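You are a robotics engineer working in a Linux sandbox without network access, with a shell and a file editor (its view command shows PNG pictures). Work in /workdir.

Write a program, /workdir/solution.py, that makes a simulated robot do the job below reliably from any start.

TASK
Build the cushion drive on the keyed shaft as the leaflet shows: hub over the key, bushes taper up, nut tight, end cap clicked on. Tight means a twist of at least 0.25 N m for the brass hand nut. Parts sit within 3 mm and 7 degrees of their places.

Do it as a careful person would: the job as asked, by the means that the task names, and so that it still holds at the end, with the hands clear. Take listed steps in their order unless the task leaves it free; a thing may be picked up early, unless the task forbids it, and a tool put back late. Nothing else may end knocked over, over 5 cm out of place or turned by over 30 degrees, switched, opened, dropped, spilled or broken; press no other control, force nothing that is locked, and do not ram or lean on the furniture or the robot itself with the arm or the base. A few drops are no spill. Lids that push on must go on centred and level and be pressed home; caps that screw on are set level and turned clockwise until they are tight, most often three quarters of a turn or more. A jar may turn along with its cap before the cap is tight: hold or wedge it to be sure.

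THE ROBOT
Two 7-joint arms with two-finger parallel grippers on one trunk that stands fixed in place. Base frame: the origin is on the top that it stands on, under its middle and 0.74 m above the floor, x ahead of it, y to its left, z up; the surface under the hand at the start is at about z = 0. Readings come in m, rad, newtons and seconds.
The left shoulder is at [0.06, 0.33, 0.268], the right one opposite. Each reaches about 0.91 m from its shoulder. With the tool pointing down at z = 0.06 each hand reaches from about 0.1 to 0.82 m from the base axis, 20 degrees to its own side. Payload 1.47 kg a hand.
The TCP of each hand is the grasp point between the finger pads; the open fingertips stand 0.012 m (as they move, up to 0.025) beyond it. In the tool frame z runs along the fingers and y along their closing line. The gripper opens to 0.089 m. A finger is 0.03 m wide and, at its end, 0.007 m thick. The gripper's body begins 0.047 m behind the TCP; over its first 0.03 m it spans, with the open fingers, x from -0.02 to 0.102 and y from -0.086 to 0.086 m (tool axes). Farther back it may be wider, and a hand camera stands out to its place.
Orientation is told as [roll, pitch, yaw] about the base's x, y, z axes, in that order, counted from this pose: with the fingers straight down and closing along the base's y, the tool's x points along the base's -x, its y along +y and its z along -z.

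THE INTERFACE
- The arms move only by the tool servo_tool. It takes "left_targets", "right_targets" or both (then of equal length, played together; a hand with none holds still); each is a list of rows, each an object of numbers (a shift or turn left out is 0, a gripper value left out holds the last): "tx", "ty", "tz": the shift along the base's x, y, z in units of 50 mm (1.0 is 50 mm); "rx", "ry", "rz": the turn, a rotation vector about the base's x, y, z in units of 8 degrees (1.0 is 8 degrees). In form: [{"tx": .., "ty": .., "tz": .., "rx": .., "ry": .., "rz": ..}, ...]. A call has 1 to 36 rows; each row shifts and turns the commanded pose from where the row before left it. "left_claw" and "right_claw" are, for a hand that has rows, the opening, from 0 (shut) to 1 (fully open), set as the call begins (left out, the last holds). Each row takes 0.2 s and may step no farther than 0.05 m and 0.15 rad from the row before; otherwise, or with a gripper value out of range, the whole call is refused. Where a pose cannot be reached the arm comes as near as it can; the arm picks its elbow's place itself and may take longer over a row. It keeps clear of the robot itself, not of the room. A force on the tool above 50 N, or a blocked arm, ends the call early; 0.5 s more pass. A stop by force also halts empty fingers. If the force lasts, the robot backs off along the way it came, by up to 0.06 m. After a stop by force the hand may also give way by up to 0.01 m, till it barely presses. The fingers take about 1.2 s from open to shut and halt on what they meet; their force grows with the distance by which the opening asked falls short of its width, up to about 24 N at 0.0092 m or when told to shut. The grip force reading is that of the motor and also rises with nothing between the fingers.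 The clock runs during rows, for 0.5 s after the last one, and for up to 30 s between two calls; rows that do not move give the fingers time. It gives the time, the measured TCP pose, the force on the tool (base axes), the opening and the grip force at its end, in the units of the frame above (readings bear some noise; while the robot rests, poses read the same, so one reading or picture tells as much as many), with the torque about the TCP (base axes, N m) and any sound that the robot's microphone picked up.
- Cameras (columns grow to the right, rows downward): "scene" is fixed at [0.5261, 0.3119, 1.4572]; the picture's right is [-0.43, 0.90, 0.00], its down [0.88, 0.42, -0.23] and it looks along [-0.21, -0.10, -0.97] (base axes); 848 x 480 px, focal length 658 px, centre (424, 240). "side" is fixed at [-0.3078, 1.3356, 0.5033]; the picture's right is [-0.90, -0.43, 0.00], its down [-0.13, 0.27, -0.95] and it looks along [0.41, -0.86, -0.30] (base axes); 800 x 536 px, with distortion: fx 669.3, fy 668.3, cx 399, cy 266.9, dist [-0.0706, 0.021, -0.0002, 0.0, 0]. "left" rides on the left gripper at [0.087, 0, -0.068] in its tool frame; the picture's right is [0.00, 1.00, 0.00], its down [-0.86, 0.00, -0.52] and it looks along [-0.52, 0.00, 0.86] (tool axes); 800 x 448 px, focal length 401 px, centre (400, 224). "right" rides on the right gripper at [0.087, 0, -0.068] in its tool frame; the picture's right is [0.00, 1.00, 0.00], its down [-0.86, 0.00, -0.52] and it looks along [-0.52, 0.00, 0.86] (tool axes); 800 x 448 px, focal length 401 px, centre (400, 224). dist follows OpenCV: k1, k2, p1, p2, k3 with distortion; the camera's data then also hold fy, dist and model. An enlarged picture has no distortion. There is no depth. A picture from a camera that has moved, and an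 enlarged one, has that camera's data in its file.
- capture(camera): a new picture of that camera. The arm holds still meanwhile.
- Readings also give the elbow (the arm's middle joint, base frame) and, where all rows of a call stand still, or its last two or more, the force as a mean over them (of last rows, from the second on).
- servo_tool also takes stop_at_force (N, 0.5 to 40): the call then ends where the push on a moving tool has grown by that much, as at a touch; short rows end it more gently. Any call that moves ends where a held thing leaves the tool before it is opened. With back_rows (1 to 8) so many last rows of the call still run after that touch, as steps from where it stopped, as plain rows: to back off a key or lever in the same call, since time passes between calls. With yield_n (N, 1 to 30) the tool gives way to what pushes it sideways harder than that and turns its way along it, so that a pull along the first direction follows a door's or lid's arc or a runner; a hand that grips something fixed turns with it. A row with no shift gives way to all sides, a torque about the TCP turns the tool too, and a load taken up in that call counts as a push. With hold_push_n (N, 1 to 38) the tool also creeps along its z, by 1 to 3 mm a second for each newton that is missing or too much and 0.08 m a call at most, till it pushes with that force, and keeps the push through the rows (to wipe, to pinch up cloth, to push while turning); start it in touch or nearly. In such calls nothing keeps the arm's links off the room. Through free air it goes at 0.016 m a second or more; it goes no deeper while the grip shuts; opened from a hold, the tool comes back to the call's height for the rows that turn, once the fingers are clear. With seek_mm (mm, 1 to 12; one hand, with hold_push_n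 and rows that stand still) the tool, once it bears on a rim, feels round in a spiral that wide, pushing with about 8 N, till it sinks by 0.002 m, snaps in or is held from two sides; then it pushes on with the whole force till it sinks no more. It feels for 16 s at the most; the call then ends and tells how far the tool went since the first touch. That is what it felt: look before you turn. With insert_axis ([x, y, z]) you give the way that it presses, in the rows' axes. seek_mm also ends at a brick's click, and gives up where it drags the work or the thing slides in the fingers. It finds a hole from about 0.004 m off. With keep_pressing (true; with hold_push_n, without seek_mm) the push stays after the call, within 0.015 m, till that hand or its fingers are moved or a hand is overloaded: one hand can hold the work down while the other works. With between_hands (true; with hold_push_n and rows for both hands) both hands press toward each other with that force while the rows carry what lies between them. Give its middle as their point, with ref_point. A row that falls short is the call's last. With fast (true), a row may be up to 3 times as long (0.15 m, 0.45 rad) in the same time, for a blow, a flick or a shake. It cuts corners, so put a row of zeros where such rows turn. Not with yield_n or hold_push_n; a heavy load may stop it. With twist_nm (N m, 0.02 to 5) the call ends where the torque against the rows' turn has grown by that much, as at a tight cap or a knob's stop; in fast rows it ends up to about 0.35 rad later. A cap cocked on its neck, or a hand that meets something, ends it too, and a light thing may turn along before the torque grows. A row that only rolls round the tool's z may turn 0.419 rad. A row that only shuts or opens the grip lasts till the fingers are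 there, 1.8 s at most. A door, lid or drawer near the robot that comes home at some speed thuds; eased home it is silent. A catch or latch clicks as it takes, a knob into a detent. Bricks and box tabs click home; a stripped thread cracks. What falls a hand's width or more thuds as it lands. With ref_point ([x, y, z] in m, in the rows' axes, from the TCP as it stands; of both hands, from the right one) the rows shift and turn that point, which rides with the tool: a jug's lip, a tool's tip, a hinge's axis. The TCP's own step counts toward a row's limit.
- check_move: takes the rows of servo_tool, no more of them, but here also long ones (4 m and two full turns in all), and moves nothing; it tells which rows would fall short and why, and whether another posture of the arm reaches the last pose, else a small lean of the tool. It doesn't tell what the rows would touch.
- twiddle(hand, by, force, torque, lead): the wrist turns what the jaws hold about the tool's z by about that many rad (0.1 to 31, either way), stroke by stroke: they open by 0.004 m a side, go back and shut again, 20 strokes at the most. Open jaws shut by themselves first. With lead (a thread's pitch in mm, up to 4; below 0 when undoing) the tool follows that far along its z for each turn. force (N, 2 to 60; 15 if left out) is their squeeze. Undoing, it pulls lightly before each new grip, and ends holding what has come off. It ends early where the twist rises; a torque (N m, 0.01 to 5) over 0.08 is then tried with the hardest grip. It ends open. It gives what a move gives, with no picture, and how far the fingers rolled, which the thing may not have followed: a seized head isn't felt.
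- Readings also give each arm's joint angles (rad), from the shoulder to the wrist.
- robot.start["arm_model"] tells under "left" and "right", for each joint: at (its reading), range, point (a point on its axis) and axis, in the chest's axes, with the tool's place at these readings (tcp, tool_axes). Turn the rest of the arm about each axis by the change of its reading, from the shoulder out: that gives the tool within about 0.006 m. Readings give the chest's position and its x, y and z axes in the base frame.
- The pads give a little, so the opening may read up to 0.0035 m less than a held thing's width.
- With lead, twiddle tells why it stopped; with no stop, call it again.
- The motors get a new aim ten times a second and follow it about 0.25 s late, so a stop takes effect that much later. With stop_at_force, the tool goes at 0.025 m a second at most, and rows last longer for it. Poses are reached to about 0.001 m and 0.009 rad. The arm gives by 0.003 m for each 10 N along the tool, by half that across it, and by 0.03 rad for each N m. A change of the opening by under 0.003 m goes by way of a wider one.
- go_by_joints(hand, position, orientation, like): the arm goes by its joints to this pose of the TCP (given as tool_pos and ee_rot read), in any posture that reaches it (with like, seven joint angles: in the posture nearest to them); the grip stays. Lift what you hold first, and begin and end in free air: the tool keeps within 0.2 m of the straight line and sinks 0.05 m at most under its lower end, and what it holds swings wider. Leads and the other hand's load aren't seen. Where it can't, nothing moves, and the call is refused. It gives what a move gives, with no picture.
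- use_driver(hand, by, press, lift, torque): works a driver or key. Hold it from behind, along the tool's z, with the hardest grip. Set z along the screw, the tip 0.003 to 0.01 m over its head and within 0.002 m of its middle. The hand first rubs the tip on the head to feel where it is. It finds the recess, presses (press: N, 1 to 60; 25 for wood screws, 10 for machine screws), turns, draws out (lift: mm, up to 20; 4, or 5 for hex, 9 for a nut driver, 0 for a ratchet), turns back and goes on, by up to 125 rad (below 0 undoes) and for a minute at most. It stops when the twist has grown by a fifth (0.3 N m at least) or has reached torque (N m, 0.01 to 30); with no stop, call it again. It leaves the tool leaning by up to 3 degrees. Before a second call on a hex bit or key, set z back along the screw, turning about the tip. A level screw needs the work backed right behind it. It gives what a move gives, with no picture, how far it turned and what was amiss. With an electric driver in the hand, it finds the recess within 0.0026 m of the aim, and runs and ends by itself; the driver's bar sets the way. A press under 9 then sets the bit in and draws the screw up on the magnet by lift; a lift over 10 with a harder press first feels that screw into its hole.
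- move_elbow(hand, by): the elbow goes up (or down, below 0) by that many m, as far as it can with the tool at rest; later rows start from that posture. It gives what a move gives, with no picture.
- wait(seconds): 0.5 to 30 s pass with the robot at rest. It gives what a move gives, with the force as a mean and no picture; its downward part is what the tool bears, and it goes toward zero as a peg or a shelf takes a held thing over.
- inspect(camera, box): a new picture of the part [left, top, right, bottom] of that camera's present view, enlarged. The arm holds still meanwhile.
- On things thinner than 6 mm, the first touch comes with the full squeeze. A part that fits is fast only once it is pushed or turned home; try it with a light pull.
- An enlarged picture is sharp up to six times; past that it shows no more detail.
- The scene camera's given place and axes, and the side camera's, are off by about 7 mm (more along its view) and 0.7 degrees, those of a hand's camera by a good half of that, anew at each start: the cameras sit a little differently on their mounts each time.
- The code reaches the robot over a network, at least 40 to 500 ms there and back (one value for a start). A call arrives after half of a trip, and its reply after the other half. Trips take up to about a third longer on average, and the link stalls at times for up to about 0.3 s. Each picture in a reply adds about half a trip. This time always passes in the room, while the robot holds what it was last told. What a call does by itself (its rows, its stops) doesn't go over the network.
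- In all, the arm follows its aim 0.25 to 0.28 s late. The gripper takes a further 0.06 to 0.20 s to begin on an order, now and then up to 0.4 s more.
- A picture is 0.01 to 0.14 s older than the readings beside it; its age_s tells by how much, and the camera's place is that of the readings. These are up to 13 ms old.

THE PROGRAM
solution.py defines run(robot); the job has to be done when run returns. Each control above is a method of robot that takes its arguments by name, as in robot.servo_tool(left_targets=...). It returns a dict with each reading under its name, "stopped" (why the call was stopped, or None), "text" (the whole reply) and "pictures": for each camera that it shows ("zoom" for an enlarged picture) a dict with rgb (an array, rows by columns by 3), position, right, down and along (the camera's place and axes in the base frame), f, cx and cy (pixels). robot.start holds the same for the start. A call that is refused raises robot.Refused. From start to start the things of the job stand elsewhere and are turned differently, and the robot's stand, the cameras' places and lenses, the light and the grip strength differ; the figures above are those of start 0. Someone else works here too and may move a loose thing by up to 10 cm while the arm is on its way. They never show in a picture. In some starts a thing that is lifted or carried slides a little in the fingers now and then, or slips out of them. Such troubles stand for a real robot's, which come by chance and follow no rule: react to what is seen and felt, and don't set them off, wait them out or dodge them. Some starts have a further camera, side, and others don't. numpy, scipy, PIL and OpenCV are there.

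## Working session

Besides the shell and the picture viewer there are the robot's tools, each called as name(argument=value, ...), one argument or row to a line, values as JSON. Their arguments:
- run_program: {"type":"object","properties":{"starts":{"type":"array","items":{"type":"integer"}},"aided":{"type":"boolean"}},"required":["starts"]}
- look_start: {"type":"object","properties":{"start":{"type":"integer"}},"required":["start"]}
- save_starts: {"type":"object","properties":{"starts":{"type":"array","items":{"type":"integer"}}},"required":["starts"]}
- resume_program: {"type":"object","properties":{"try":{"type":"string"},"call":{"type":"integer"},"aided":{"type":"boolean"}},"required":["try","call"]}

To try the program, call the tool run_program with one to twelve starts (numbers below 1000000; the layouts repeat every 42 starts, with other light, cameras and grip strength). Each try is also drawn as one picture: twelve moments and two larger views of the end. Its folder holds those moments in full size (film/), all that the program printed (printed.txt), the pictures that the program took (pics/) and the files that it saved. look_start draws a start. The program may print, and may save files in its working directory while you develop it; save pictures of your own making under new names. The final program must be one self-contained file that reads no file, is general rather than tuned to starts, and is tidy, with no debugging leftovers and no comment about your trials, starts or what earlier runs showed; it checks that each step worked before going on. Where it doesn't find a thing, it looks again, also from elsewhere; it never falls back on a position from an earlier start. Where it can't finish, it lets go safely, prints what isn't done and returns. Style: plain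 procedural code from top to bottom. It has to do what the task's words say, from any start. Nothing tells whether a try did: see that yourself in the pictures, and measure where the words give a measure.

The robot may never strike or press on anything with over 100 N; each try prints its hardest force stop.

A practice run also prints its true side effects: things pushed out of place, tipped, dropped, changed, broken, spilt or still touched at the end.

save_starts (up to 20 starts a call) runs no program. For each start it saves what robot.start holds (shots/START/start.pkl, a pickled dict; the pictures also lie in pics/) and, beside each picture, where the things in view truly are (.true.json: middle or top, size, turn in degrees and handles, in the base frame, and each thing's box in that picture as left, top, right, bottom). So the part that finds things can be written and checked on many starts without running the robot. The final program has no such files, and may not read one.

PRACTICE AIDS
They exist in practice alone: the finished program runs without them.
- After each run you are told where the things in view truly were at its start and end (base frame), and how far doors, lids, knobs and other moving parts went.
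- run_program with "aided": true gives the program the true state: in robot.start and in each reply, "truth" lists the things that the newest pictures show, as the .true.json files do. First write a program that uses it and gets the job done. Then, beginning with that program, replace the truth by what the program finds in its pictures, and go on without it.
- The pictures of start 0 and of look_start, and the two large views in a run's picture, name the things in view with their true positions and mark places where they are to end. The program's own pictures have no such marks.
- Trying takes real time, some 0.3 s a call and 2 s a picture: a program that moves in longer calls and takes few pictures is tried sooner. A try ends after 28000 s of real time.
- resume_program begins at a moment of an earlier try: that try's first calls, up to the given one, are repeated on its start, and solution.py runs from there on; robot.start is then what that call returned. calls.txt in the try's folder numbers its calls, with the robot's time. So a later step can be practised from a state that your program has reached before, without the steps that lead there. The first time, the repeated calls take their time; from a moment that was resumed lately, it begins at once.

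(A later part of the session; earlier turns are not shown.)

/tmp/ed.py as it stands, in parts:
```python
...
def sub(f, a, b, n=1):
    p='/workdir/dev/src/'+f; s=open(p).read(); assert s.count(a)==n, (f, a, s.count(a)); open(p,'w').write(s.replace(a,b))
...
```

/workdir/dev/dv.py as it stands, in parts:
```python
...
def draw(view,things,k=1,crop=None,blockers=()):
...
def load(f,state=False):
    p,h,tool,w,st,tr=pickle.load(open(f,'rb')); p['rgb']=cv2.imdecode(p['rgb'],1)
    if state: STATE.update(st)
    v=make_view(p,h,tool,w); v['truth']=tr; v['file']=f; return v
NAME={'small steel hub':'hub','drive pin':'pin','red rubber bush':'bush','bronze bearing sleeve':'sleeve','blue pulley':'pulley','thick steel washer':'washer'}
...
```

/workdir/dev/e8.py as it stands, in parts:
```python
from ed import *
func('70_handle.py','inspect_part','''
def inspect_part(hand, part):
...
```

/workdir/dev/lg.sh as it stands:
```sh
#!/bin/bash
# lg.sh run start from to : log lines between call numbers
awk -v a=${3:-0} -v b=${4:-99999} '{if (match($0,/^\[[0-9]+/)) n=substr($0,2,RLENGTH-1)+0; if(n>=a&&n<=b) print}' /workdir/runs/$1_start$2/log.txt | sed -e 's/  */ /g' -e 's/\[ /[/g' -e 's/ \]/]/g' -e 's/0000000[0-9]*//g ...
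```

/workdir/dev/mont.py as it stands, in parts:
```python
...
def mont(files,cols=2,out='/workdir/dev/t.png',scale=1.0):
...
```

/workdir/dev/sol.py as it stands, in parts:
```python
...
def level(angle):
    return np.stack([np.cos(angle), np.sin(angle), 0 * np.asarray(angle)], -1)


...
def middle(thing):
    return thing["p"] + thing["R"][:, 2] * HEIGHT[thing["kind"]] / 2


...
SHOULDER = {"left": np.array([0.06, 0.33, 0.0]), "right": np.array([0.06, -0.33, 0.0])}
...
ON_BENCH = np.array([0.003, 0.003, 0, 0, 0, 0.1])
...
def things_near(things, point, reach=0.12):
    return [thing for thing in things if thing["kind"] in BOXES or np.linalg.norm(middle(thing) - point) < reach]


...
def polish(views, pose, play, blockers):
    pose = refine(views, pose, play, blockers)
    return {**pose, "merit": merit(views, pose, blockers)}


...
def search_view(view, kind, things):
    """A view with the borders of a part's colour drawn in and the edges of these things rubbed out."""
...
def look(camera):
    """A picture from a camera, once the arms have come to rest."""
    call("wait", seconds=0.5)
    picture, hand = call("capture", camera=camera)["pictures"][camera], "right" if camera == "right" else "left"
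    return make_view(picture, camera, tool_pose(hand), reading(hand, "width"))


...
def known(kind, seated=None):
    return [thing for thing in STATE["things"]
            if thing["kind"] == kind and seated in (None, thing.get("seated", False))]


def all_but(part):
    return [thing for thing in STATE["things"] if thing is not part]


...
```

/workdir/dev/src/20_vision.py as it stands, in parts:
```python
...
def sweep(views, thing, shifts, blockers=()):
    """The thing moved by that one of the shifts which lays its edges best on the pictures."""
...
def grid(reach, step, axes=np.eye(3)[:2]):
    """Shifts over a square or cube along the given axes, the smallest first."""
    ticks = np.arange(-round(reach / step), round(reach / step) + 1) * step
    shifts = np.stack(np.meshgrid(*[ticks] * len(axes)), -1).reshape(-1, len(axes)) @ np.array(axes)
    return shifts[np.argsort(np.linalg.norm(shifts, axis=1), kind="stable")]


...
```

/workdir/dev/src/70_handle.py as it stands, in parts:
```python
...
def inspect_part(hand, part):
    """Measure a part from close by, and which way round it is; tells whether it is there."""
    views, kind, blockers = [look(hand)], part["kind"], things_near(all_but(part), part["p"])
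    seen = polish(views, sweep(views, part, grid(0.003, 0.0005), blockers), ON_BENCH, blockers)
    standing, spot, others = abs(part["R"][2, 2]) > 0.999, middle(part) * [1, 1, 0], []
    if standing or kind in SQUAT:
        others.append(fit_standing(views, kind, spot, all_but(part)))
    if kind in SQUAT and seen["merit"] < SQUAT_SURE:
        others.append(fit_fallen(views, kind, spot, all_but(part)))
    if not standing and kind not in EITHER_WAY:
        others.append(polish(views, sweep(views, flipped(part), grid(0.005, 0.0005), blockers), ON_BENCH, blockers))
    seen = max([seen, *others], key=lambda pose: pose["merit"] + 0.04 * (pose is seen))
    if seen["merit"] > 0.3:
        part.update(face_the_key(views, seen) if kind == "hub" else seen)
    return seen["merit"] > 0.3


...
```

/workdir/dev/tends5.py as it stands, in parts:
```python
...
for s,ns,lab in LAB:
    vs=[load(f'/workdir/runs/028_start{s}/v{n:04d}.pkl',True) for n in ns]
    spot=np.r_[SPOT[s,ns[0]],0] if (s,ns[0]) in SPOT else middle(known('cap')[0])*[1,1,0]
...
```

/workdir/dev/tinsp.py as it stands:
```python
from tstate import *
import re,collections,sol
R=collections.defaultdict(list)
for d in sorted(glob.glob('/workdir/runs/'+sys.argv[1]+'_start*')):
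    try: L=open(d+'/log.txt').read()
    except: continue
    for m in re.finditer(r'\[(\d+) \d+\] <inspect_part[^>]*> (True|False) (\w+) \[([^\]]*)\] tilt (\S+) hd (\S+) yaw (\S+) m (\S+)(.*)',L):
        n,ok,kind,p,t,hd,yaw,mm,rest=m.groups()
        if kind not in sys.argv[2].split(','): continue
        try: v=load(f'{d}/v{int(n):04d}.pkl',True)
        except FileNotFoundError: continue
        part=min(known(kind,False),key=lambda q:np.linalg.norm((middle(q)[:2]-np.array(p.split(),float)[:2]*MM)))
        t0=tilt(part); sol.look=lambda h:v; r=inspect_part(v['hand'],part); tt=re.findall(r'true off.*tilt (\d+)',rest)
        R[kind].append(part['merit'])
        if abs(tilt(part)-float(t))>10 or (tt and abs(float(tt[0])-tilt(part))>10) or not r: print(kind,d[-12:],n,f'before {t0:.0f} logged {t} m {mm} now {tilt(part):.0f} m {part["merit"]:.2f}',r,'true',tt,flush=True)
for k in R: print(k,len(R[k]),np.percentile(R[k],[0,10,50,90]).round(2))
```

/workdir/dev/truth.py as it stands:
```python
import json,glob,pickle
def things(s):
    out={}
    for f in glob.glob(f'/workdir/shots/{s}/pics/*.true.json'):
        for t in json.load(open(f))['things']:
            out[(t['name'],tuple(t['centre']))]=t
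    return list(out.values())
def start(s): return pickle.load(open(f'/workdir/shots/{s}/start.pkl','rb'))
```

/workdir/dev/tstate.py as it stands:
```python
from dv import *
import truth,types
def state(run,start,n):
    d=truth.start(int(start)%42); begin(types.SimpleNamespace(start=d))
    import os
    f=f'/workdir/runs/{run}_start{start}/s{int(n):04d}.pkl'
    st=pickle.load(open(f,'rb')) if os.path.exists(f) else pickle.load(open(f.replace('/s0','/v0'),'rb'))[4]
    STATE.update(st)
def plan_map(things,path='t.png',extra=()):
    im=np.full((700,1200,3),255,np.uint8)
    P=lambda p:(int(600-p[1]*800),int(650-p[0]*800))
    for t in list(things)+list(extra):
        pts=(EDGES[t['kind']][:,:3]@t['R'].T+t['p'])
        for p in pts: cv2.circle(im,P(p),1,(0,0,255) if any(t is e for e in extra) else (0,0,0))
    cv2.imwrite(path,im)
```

```bash
cd /workdir/dev; python3 - <<'E'
from ed import *
sub('70_handle.py','''    views, kind, blockers = [look(hand)], part["kind"], things_near(all_but(part), part["p"])
    seen = polish(views, sweep(views, part, grid(0.003, 0.0005), blockers), ON_BENCH, blockers)
    standing, spot, others = abs(part["R"][2, 2]) > 0.999, middle(part) * [1, 1, 0], []
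''','''    views, kind, blockers = [look(hand)], part["kind"], things_near(all_but(part), part["p"])
    standing, spot, others = abs(part["R"][2, 2]) > 0.999, middle(part) * [1, 1, 0], []
    if not standing:
        views = [search_view(views[0], kind, blockers)]
    seen = polish(views, sweep(views, part, grid(0.003, 0.0005), blockers), ON_BENCH, blockers)
''')
E
./build.sh; (time python3 tfind.py 021,025,026,027,028) > tfind_after.txt 2>&1 & 
cd /workdir/dev; sleep 5; python3 tinsp.py '02[0-8]' pin | cut -c1-120;  python3 tinsp.py '02[5-8]' bush,nut,cap | grep -v "logged 0.0.*now 180" | cut -c1-120; cat > t.py <<'E'
from dv import *
import truth
r=[]
for s in range(42):
    T=truth.things(s); sh=[t for t in T if 'shaft' in t['name'] and 'key' in t['name']] or [t for t in T if 'shaft' in t['name']]
    a=np.radians(45) if s==10 else 0; u=level(a); brink=min(f@u for f in SHOULDER.values())
    r.append(round(min(np.array(t['centre'])@u for t in T if t['name'] in NAME)-brink,3))
print(np.array(r))
E
python3 t.py
```

```text
pin /027_start97 304 before 84 logged 84.2 m 0.31 now 84 m 0.31 False true ['97']
pin /027_start97 372 before 83 logged 82.7 m 0.31 now 83 m 0.31 False true ['97']
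pin /027_start97 445 before 97 logged 97.0 m 0.22 now 97 m 0.22 False true ['0']
pin /027_start97 526 before 97 logged 97.0 m 0.21 now 97 m 0.21 False true ['0']
pin /027_start97 593 before 0 logged 0.0 m 0.25 now 0 m 0.25 False true ['0']
pin /027_start97 689 before 0 logged 0.0 m 0.26 now 0 m 0.26 False true ['0']
pin /027_start97 757 before 97 logged 97.0 m 0.25 now 97 m 0.25 False true ['0']
pin /027_start97 885 before 0 logged 0.0 m 0.26 now 0 m 0.26 False true ['0']
pin /027_start97 1021 before 0 logged 0.0 m 0.33 now 0 m 0.33 False true ['0']
pin 028_start107 189 before 97 logged 97.0 m 0.32 now 97 m 0.32 False true ['97']
pin 028_start107 275 before 97 logged 97.0 m 0.29 now 97 m 0.29 False true ['97']
pin 028_start107 508 before 97 logged 97.0 m 0.20 now 97 m 0.20 False true ['97']
pin 028_start107 526 before 97 logged 97.0 m 0.40 now 97 m 0.40 False true ['0']
pin 028_start107 714 before 97 logged 97.0 m 0.27 now 97 m 0.27 False true ['0']
pin 028_start107 782 before 97 logged 97.0 m 0.23 now 97 m 0.23 False true ['0']
pin 028_start107 859 before 97 logged 97.0 m 0.40 now 97 m 0.40 False true ['0']
pin 028_start107 883 before 97 logged 97.0 m 0.32 now 97 m 0.32 False true ['0']
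pin 195 [0.2  0.43 0.55 0.66]
bush /025_start70 453 before 90 logged 90.0 m 0.63 now 90 m 0.63 False true ['90']
bush /027_start94 471 before 10 logged 10.3 m 0.66 now 10 m 0.55 True true ['0']
nut 028_start100 873 before 90 logged 90.0 m 0.52 now 90 m 0.52 False true []
nut 028_start100 890 before 90 logged 90.0 m 0.52 now 90 m 0.52 False true []
bush 028_start101 374 before 90 logged 90.0 m 0.63 now 90 m 0.67 True true ['0']
cap 028_start101 887 before 0 logged 0.0 m 0.52 now 90 m 0.68 True true []
cap 028_start101 953 before 0 logged 0.0 m 0.56 now 90 m 0.64 True true []
cap 028_start101 1015 before 17 logged 16.6 m 0.34 now 17 m 0.32 False true []
cap 028_start101 1104 before 90 logged 90.0 m 0.23 now 90 m 0.23 False true []
cap 028_start101 1232 before 90 logged 90.0 m 0.22 now 90 m 0.22 False true []
cap 028_start101 1318 before 87 logged 86.8 m 0.32 now 87 m 0.32 False true []
cap 028_start101 1386 before 90 logged 90.0 m 0.23 now 90 m 0.23 False true []
cap 028_start102 879 before 0 logged 0.0 m 0.35 now 90 m 0.56 True true []
cap 028_start102 967 before 90 logged 90.0 m 0.40 now 180 m 0.77 True true []
cap 028_start102 972 before 90 logged 90.0 m 0.55 now 180 m 0.79 True true []
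cap 028_start102 999 before 90 logged 90.0 m 0.48 now 180 m 0.79 True true []
cap 028_start102 1004 before 90 logged 90.0 m 0.55 now 180 m 0.76 True true []
cap 028_start102 1026 before 90 logged 90.0 m 0.46 now 180 m 0.77 True true []
cap 028_start102 1033 before 90 logged 90.0 m 0.43 now 180 m 0.77 True true []
cap 028_start102 1040 before 90 logged 90.0 m 0.46 now 180 m 0.79 True true []
cap 028_start108 1347 before 0 logged 0.0 m 0.34 now 90 m 0.57 True true []
cap 028_start108 1368 before 0 logged 0.0 m 0.37 now 90 m 0.59 True true []
cap 028_start108 1398 before 0 logged 0.0 m 0.36 now 90 m 0.58 True true []
cap 028_start108 1472 before 0 logged 0.0 m 0.31 now 90 m 0.59 True true []
cap 028_start108 1546 before 0 logged 0.0 m 0.32 now 90 m 0.56 True true []
cap 028_start108 1621 before 0 logged 0.0 m 0.35 now 90 m 0.56 True true []
cap 028_start108 1695 before 0 logged 0.0 m 0.33 now 90 m 0.58 True true []
cap 028_start108 1769 before 0 logged 0.0 m 0.36 now 90 m 0.56 True true []
cap 028_start108 1844 before 0 logged 0.0 m 0.34 now 90 m 0.56 True true []
cap 028_start108 1918 before 0 logged 0.0 m 0.36 now 90 m 0.56 True true []
bush 146 [0.5  0.63 0.68 0.72]
nut 52 [0.44 0.47 0.55 0.64]
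cap 81 [0.22 0.56 0.74 0.77]
[ 0.036  0.067  0.034  0.085 -0.006 -0.031  0.047 -0.016  0.071  0.043  0.107  0.046  0.075 -0.012  0.109  0.078  0.056  0.102  0.068 -0.005  0.032 -0.001  0.04   0.077
  0.055  0.005  0.043  0.071  0.015  0.021  0.086  0.018  0.073  0.084 -0.001  0.053 -0.002  0.074  0.101  0.041  0.092  0.116]
```

```bash
cd /workdir/dev; cat > t.py <<'E'
from tstate import *
ims=[]
for s,n,kind in (('100',873,'nut'),('100',868,'nut'),('101',1015,'cap'),('101',1104,'cap'),('101',1100,'cap'),('101',1232,'cap')):
    v=load(f'/workdir/runs/028_start{s}/v{n:04d}.pkl',True); p=known(kind,False)
    im=draw(v,p,1); cv2.putText(im,f'{s}:{n}',(5,25),0,.8,(0,255,0),2); ims.append(im)
mont(ims,2,scale=.8)
E
python3 t.py;  W=150 ./lg.sh 028 101 980 1110 | grep -v "^\[[0-9 ]*\] \(move\|gbj\).* ok \|hardest press\|\] look \|measure_seat\|plan_put\|since the first\|asked \[\]\|saf" | cut -c1-130 | tail -22
```

```text
[980 2331] <insert 0.0s> False off seat [-1.8 3.6 7.6]
[984 2336] <measure_held 0.2s> True shift(tool) [-0.35 0.14 -0.] turn [-0. 0. 0.] cap [300.5 50.6 140.7] tilt 0.2 hd -89 yaw 27.5 
[989 2376] move left [0.296 0.05 0.154] SHORT err [-10.2 5.2 -1.2] [6. 7. 33.] F [-1.3 -1.4 2.3] w 0.0186 {'hold_push_n': 12, 'see
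[989 2376] <insert 0.0s> False off seat [-10.7 5.5 4.]
[993 2382] <measure_held 0.2s> True shift(tool) [0.16 -0.22 -0.] turn [-0. 0. 0.] cap [299.8 51.2 140.] tilt 0.4 hd -90 yaw 27.2 m
[1000 2419] move left [0.296 0.051 0.155] SHORT err [-8.8 2.9 -11.] [15. 20. 2.] F [-0.3 0.3 2.4] w 0.0186 {'hold_push_n': 12, 'se
[1000 2419] <insert 0.0s> True off seat [-10.7 3.6 -5.1]
[1011 2440] <check_seated 1.7s> False cap [299.2 48.5 123.1] tilt 16.6 hd 72 yaw -1.3 m 0.32 None
[1011 2440] CHECKPOINT cap
[1011 2440] <choose_plan 0.2s> cap left cost 0.99 open 0.033 lean 7 pick [0.3002 0.0516 0.1492] to drive
[1015 2450] <inspect_part 0.2s> True cap [301.6 50.4 123.1] tilt 16.6 hd 74 yaw 0.9 m 0.34 moved [2.5 1.9 -0.] None
[1030 2472] <sightings_on_things 6.0s> ['cap [244.8 -0.3 27.9] tilt 93.8 hd -174 yaw 9.6 m 0.27None']
[1039 2497] <sightings_on_things 5.8s> ['cap [310.4 77.2 70.] tilt 91.6 hd 15 yaw -165.4 m 0.52None', 'cap [323.5 80.7 69.4] tilt 
[1039 2497] <find_again 16.4s> ['cap [310.4 77.2 70.] tilt 91.6 hd 15 yaw -165.4 m 0.52']
[1039 2497] CHECKPOINT cap
[1039 2497] <choose_plan 3.4s> None
[1048 2526] <sightings_on_things 7.4s> []
[1057 2552] <sightings_on_things 5.8s> []
[1100 2628] <find_again 24.7s> ['cap [241.8 -201.9 9.5] tilt 90.0 hd -8 yaw 176.3 m 0.23']
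[1100 2628] CHECKPOINT cap
[1100 2628] <choose_plan 0.3s> cap right cost 5.49 open 0.033 lean 60 pick [0.2674 -0.2057 0.0286] to drive
[1104 2639] <inspect_part 0.1s> False cap [241.8 -201.9 9.5] tilt 90.0 hd -8 yaw 176.3 m 0.23 moved [0. 0. 0.] None
```

View /workdir/dev/t.png

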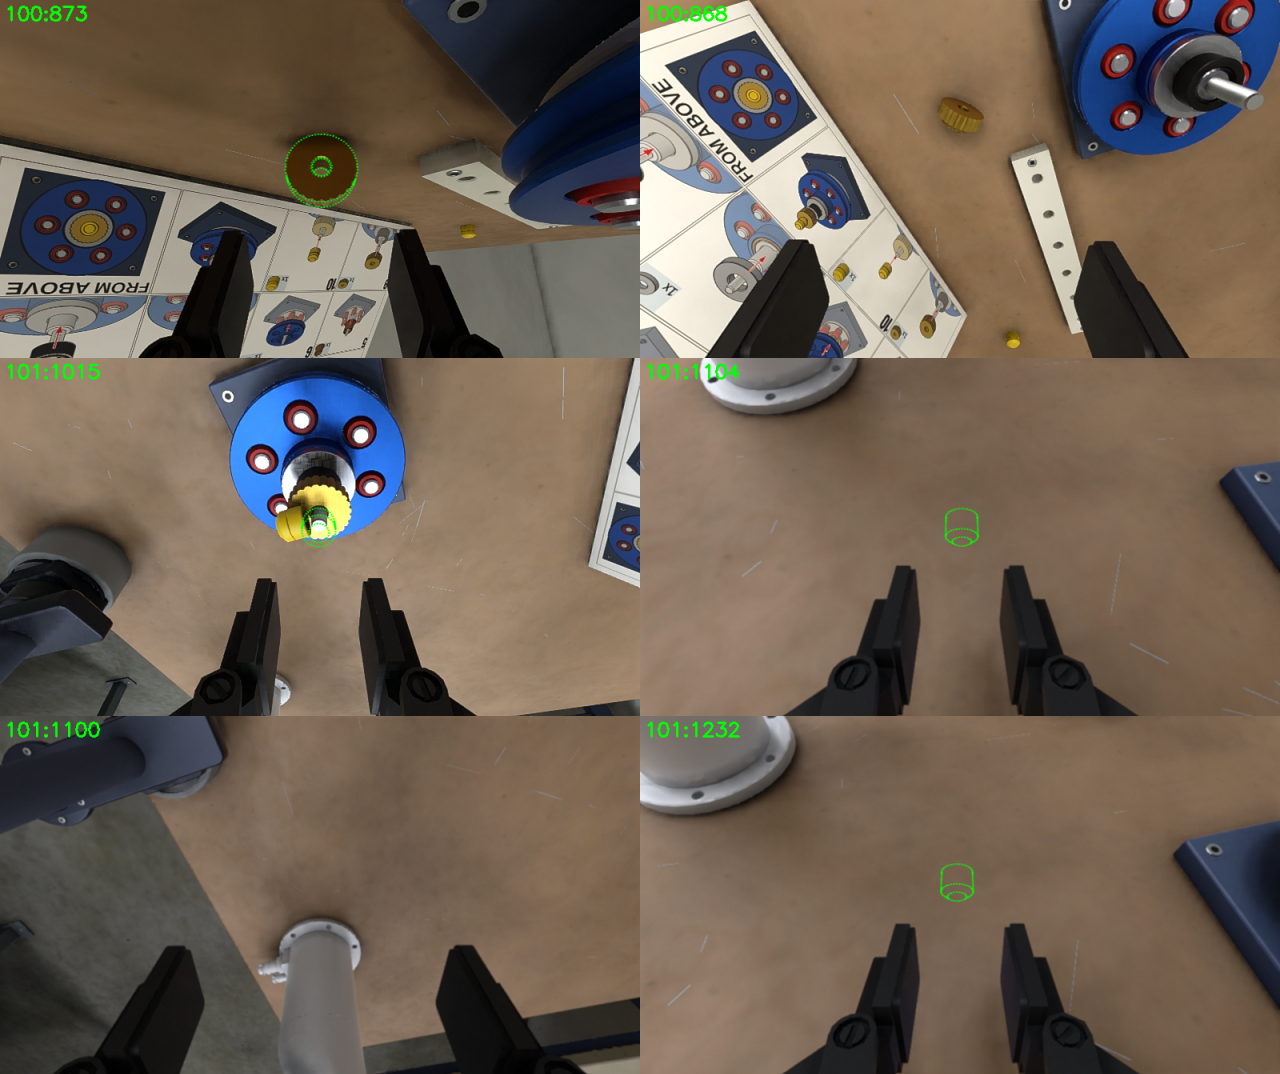

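```bash
cd /workdir/dev; ls; wc -l src/*; cat build.sh; tail -30 tfind_before.txt; echo ------; tail -30 tfind_after.txt; ps aux | grep python | head
```

```text
base.py
build.sh
bushes.pkl
cal0.py
col.py
dims.py
dv.py
e1.py
e2.py
e3.py
e4.py
e5.py
e6.py
e7.py
e8.py
ed.py
fake.py
fixd.py
grips.pkl
hooks.py
kin.py
lay.png
lg.sh
lint.py
m0.png
m1.png
m1.txt
m2.png
m2.txt
m_left0.npy
mkres.py
mont.py
odd.py
p_cap1.py
p_first.py
p_flip.py
p_inject.py
p_none.py
p_nut1.py
p_nut2.py
p_park.py
p_probe.py
p_res.py
p_survey.py
p_wob.py
slips.py
sol.py
src
src_013
src_017
src_021
src_026
src_027
src_028
t.png
t.py
t1.png
t102.py
t107.py
t28.py
t63.py
t70.py
t97.py
t97b.py
t97c.py
tcal.py
tcapdim.py
tchain.py
tcham.py
tcover.py
tcrop.py
tdbg.py
tdim2.py
tends.py
tends2.py
tends3.py
tends4.py
tends5.py
tfind.py
tfind_after.txt
tfind_before.txt
tfix.py
tflip.py
tflip2.py
tgrip.py
tgrip2.py
theld.py
theld2.py
theld3.py
theld4.py
theld5.py
thub.py
tins.py
tinsp.py
tmaps.py
tmass.py
tmem.py
tnut0.py
tnut1.py
tnutdim.py
tparts.py
tplan.py
tplan2.py
tpost.py
tprobe.py
tprobe2.py
tprobe3.py
tref.py
truth.py
tseat.py
tseat2.py
tshow.py
tsp.py
tstart.py
tstate.py
unw2.py
unwrap.py
vm.py
  215 src/10_shapes.py
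  146 src/20_vision.py
  373 src/30_find.py
  321 src/40_arm.py
  231 src/50_plan.py
  170 src/60_job.py
  432 src/70_handle.py
 1888 total
#!/bin/bash
cd /workdir; cat dev/src/*.py > dev/sol.py
if [ "$1" = final ]; then cp dev/sol.py solution.py; elif [ -n "$1" ]; then cat dev/sol.py dev/hooks.py $1 > solution.py; fi
027 92 453 3/3 2s pulley [278.4 77.9 -0. ] tilt 0.0 hd 163 yaw 10.7 m 0.78 None err 0.7 | old m 0.78
027 92 549 3/3 1s nut [426.2 251.2 -0. ] tilt 0.0 hd 57 yaw -0.0 m 0.71 None err  | old m 0.70
027 93 82 3/3 2s hub [313.4 280.7 0. ] tilt 0.0 hd -135 yaw -48.8 m 0.71 None err 0.6 | old m 0.71
027 93 400 3/3 1s sleeve [477.8 297.4 0. ] tilt 0.0 hd 97 yaw -0.0 m 0.71 None err 0.4 | old m 0.71
027 97 171 3/3 8s pin [399.6 316.6 10.3] tilt 97.0 hd 76 yaw -103.9 m 0.45 None err 1.1 | old m 0.45
027 97 219 3/3 17s pin [339.2 116.5 10.3] tilt 97.0 hd 117 yaw -62.5 m 0.39 None err 3.7 | old m 0.39
027 97 241 6/20 35s pin [332.5 121.5 10.3] tilt 97.0 hd 109 yaw -71.0 m 0.42 None err 0.8 | old m 0.31
027 97 309 6/20 33s pin [332.4 121.5 10.3] tilt 97.0 hd 109 yaw -70.9 m 0.39 None err 0.7 | old m 0.31
027 97 383 6/20 32s pin [332.4 121.4 10.3] tilt 97.0 hd 109 yaw -71.0 m 0.40 None err 0.7 | old m 0.22
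027 97 454 3/2 11s pin [329.9 141.7 27. ] tilt 97.5 hd -150 yaw 30.0 m 0.34 None err 20.8 | old m 0.34
027 97 461 6/20 32s pin [332.5 121.4 10.3] tilt 97.0 hd 109 yaw -71.0 m 0.40 None err 0.7 | old m 0.21
027 97 535 6/17 24s pin [332.3 121.4 10.3] tilt 97.0 hd 109 yaw -71.0 m 0.40 None err 0.6 | old m 0.25
027 97 603 6/17 24s pin [332.6 121.5 10.3] tilt 97.0 hd 109 yaw -70.9 m 0.41 None err 0.9 | old m 0.26
027 97 694 6/20 14s pin [ 320.2 -609.4 35.5] tilt 180.0 hd -73 yaw 180.0 m 0.31 None err 671.7 | old m 0.25
027 97 762 13/20 23s pin [332.8 121.9 10.3] tilt 97.0 hd 109 yaw -70.7 m 0.40 None err 1.2 | old m 0.33
027 97 823 6/20 30s pin [332.5 121.6 10.3] tilt 97.0 hd 109 yaw -71.1 m 0.38 None err 0.9 | old m 0.26
027 97 898 20/20 24s pin [ 316.1 -579.5 10.3] tilt 97.0 hd -93 yaw 87.1 m 0.29 None err 659.4 | old m 0.33
027 97 959 6/20 30s pin [332.5 121.5 10.3] tilt 97.0 hd 109 yaw -71.0 m 0.39 None err 0.8 | old m 0.33
Traceback (most recent call last):
  File "/workdir/dev/tfind.py", line 18, in <module>
    state(r,s,looks[0]);
    ~~~~~^^^^^^^^^^^^^^
  File "/workdir/dev/tstate.py", line 7, in state
    st=pickle.load(open(f,'rb')) if os.path.exists(f) else pickle.load(open(f.replace('/s0','/v0'),'rb'))[4]
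                                                                       ~~~~^^^^^^^^^^^^^^^^^^^^^^^^^^^^^
FileNotFoundError: [Errno 2] No such file or directory: '/workdir/runs/027_start97/s1026.pkl'

real	10m7.550s
user	10m16.845s
sys	0m4.224s
------
Traceback (most recent call last):
  File "/workdir/dev/tfind.py", line 29, in <module>
    try: sol.find_again(kind,STATE['misses'][-1])
         ~~~~~~~~~~~~~~^^^^^^^^^^^^^^^^^^^^^^^^^^
  File "/workdir/dev/sol.py", line 1443, in find_again
    parts += best_parts(fit_on_bench(views, kind, COUNT[kind] - len(known(kind)), things), things)
                        ~~~~~~~~~~~~^^^^^^^^^^^^^^^^^^^^^^^^^^^^^^^^^^^^^^^^^^^^^^^^^^^^^
  File "/workdir/dev/sol.py", line 699, in fit_on_bench
    spots, found = likely_spots(views, kind, things), []
                   ~~~~~~~~~~~~^^^^^^^^^^^^^^^^^^^^^
  File "/workdir/dev/sol.py", line 663, in likely_spots
    inward = next(thing for thing in things if thing["kind"] == "wall")["R"][:, 0]
             ~~~~^^^^^^^^^^^^^^^^^^^^^^^^^^^^^^^^^^^^^^^^^^^^^^^^^^^^^^
StopIteration

real	0m1.598s
user	0m1.697s
sys	0m0.127s
agent     8269  0.0  0.0   4320  2648 ?        S    02:12   0:00 grep python
```

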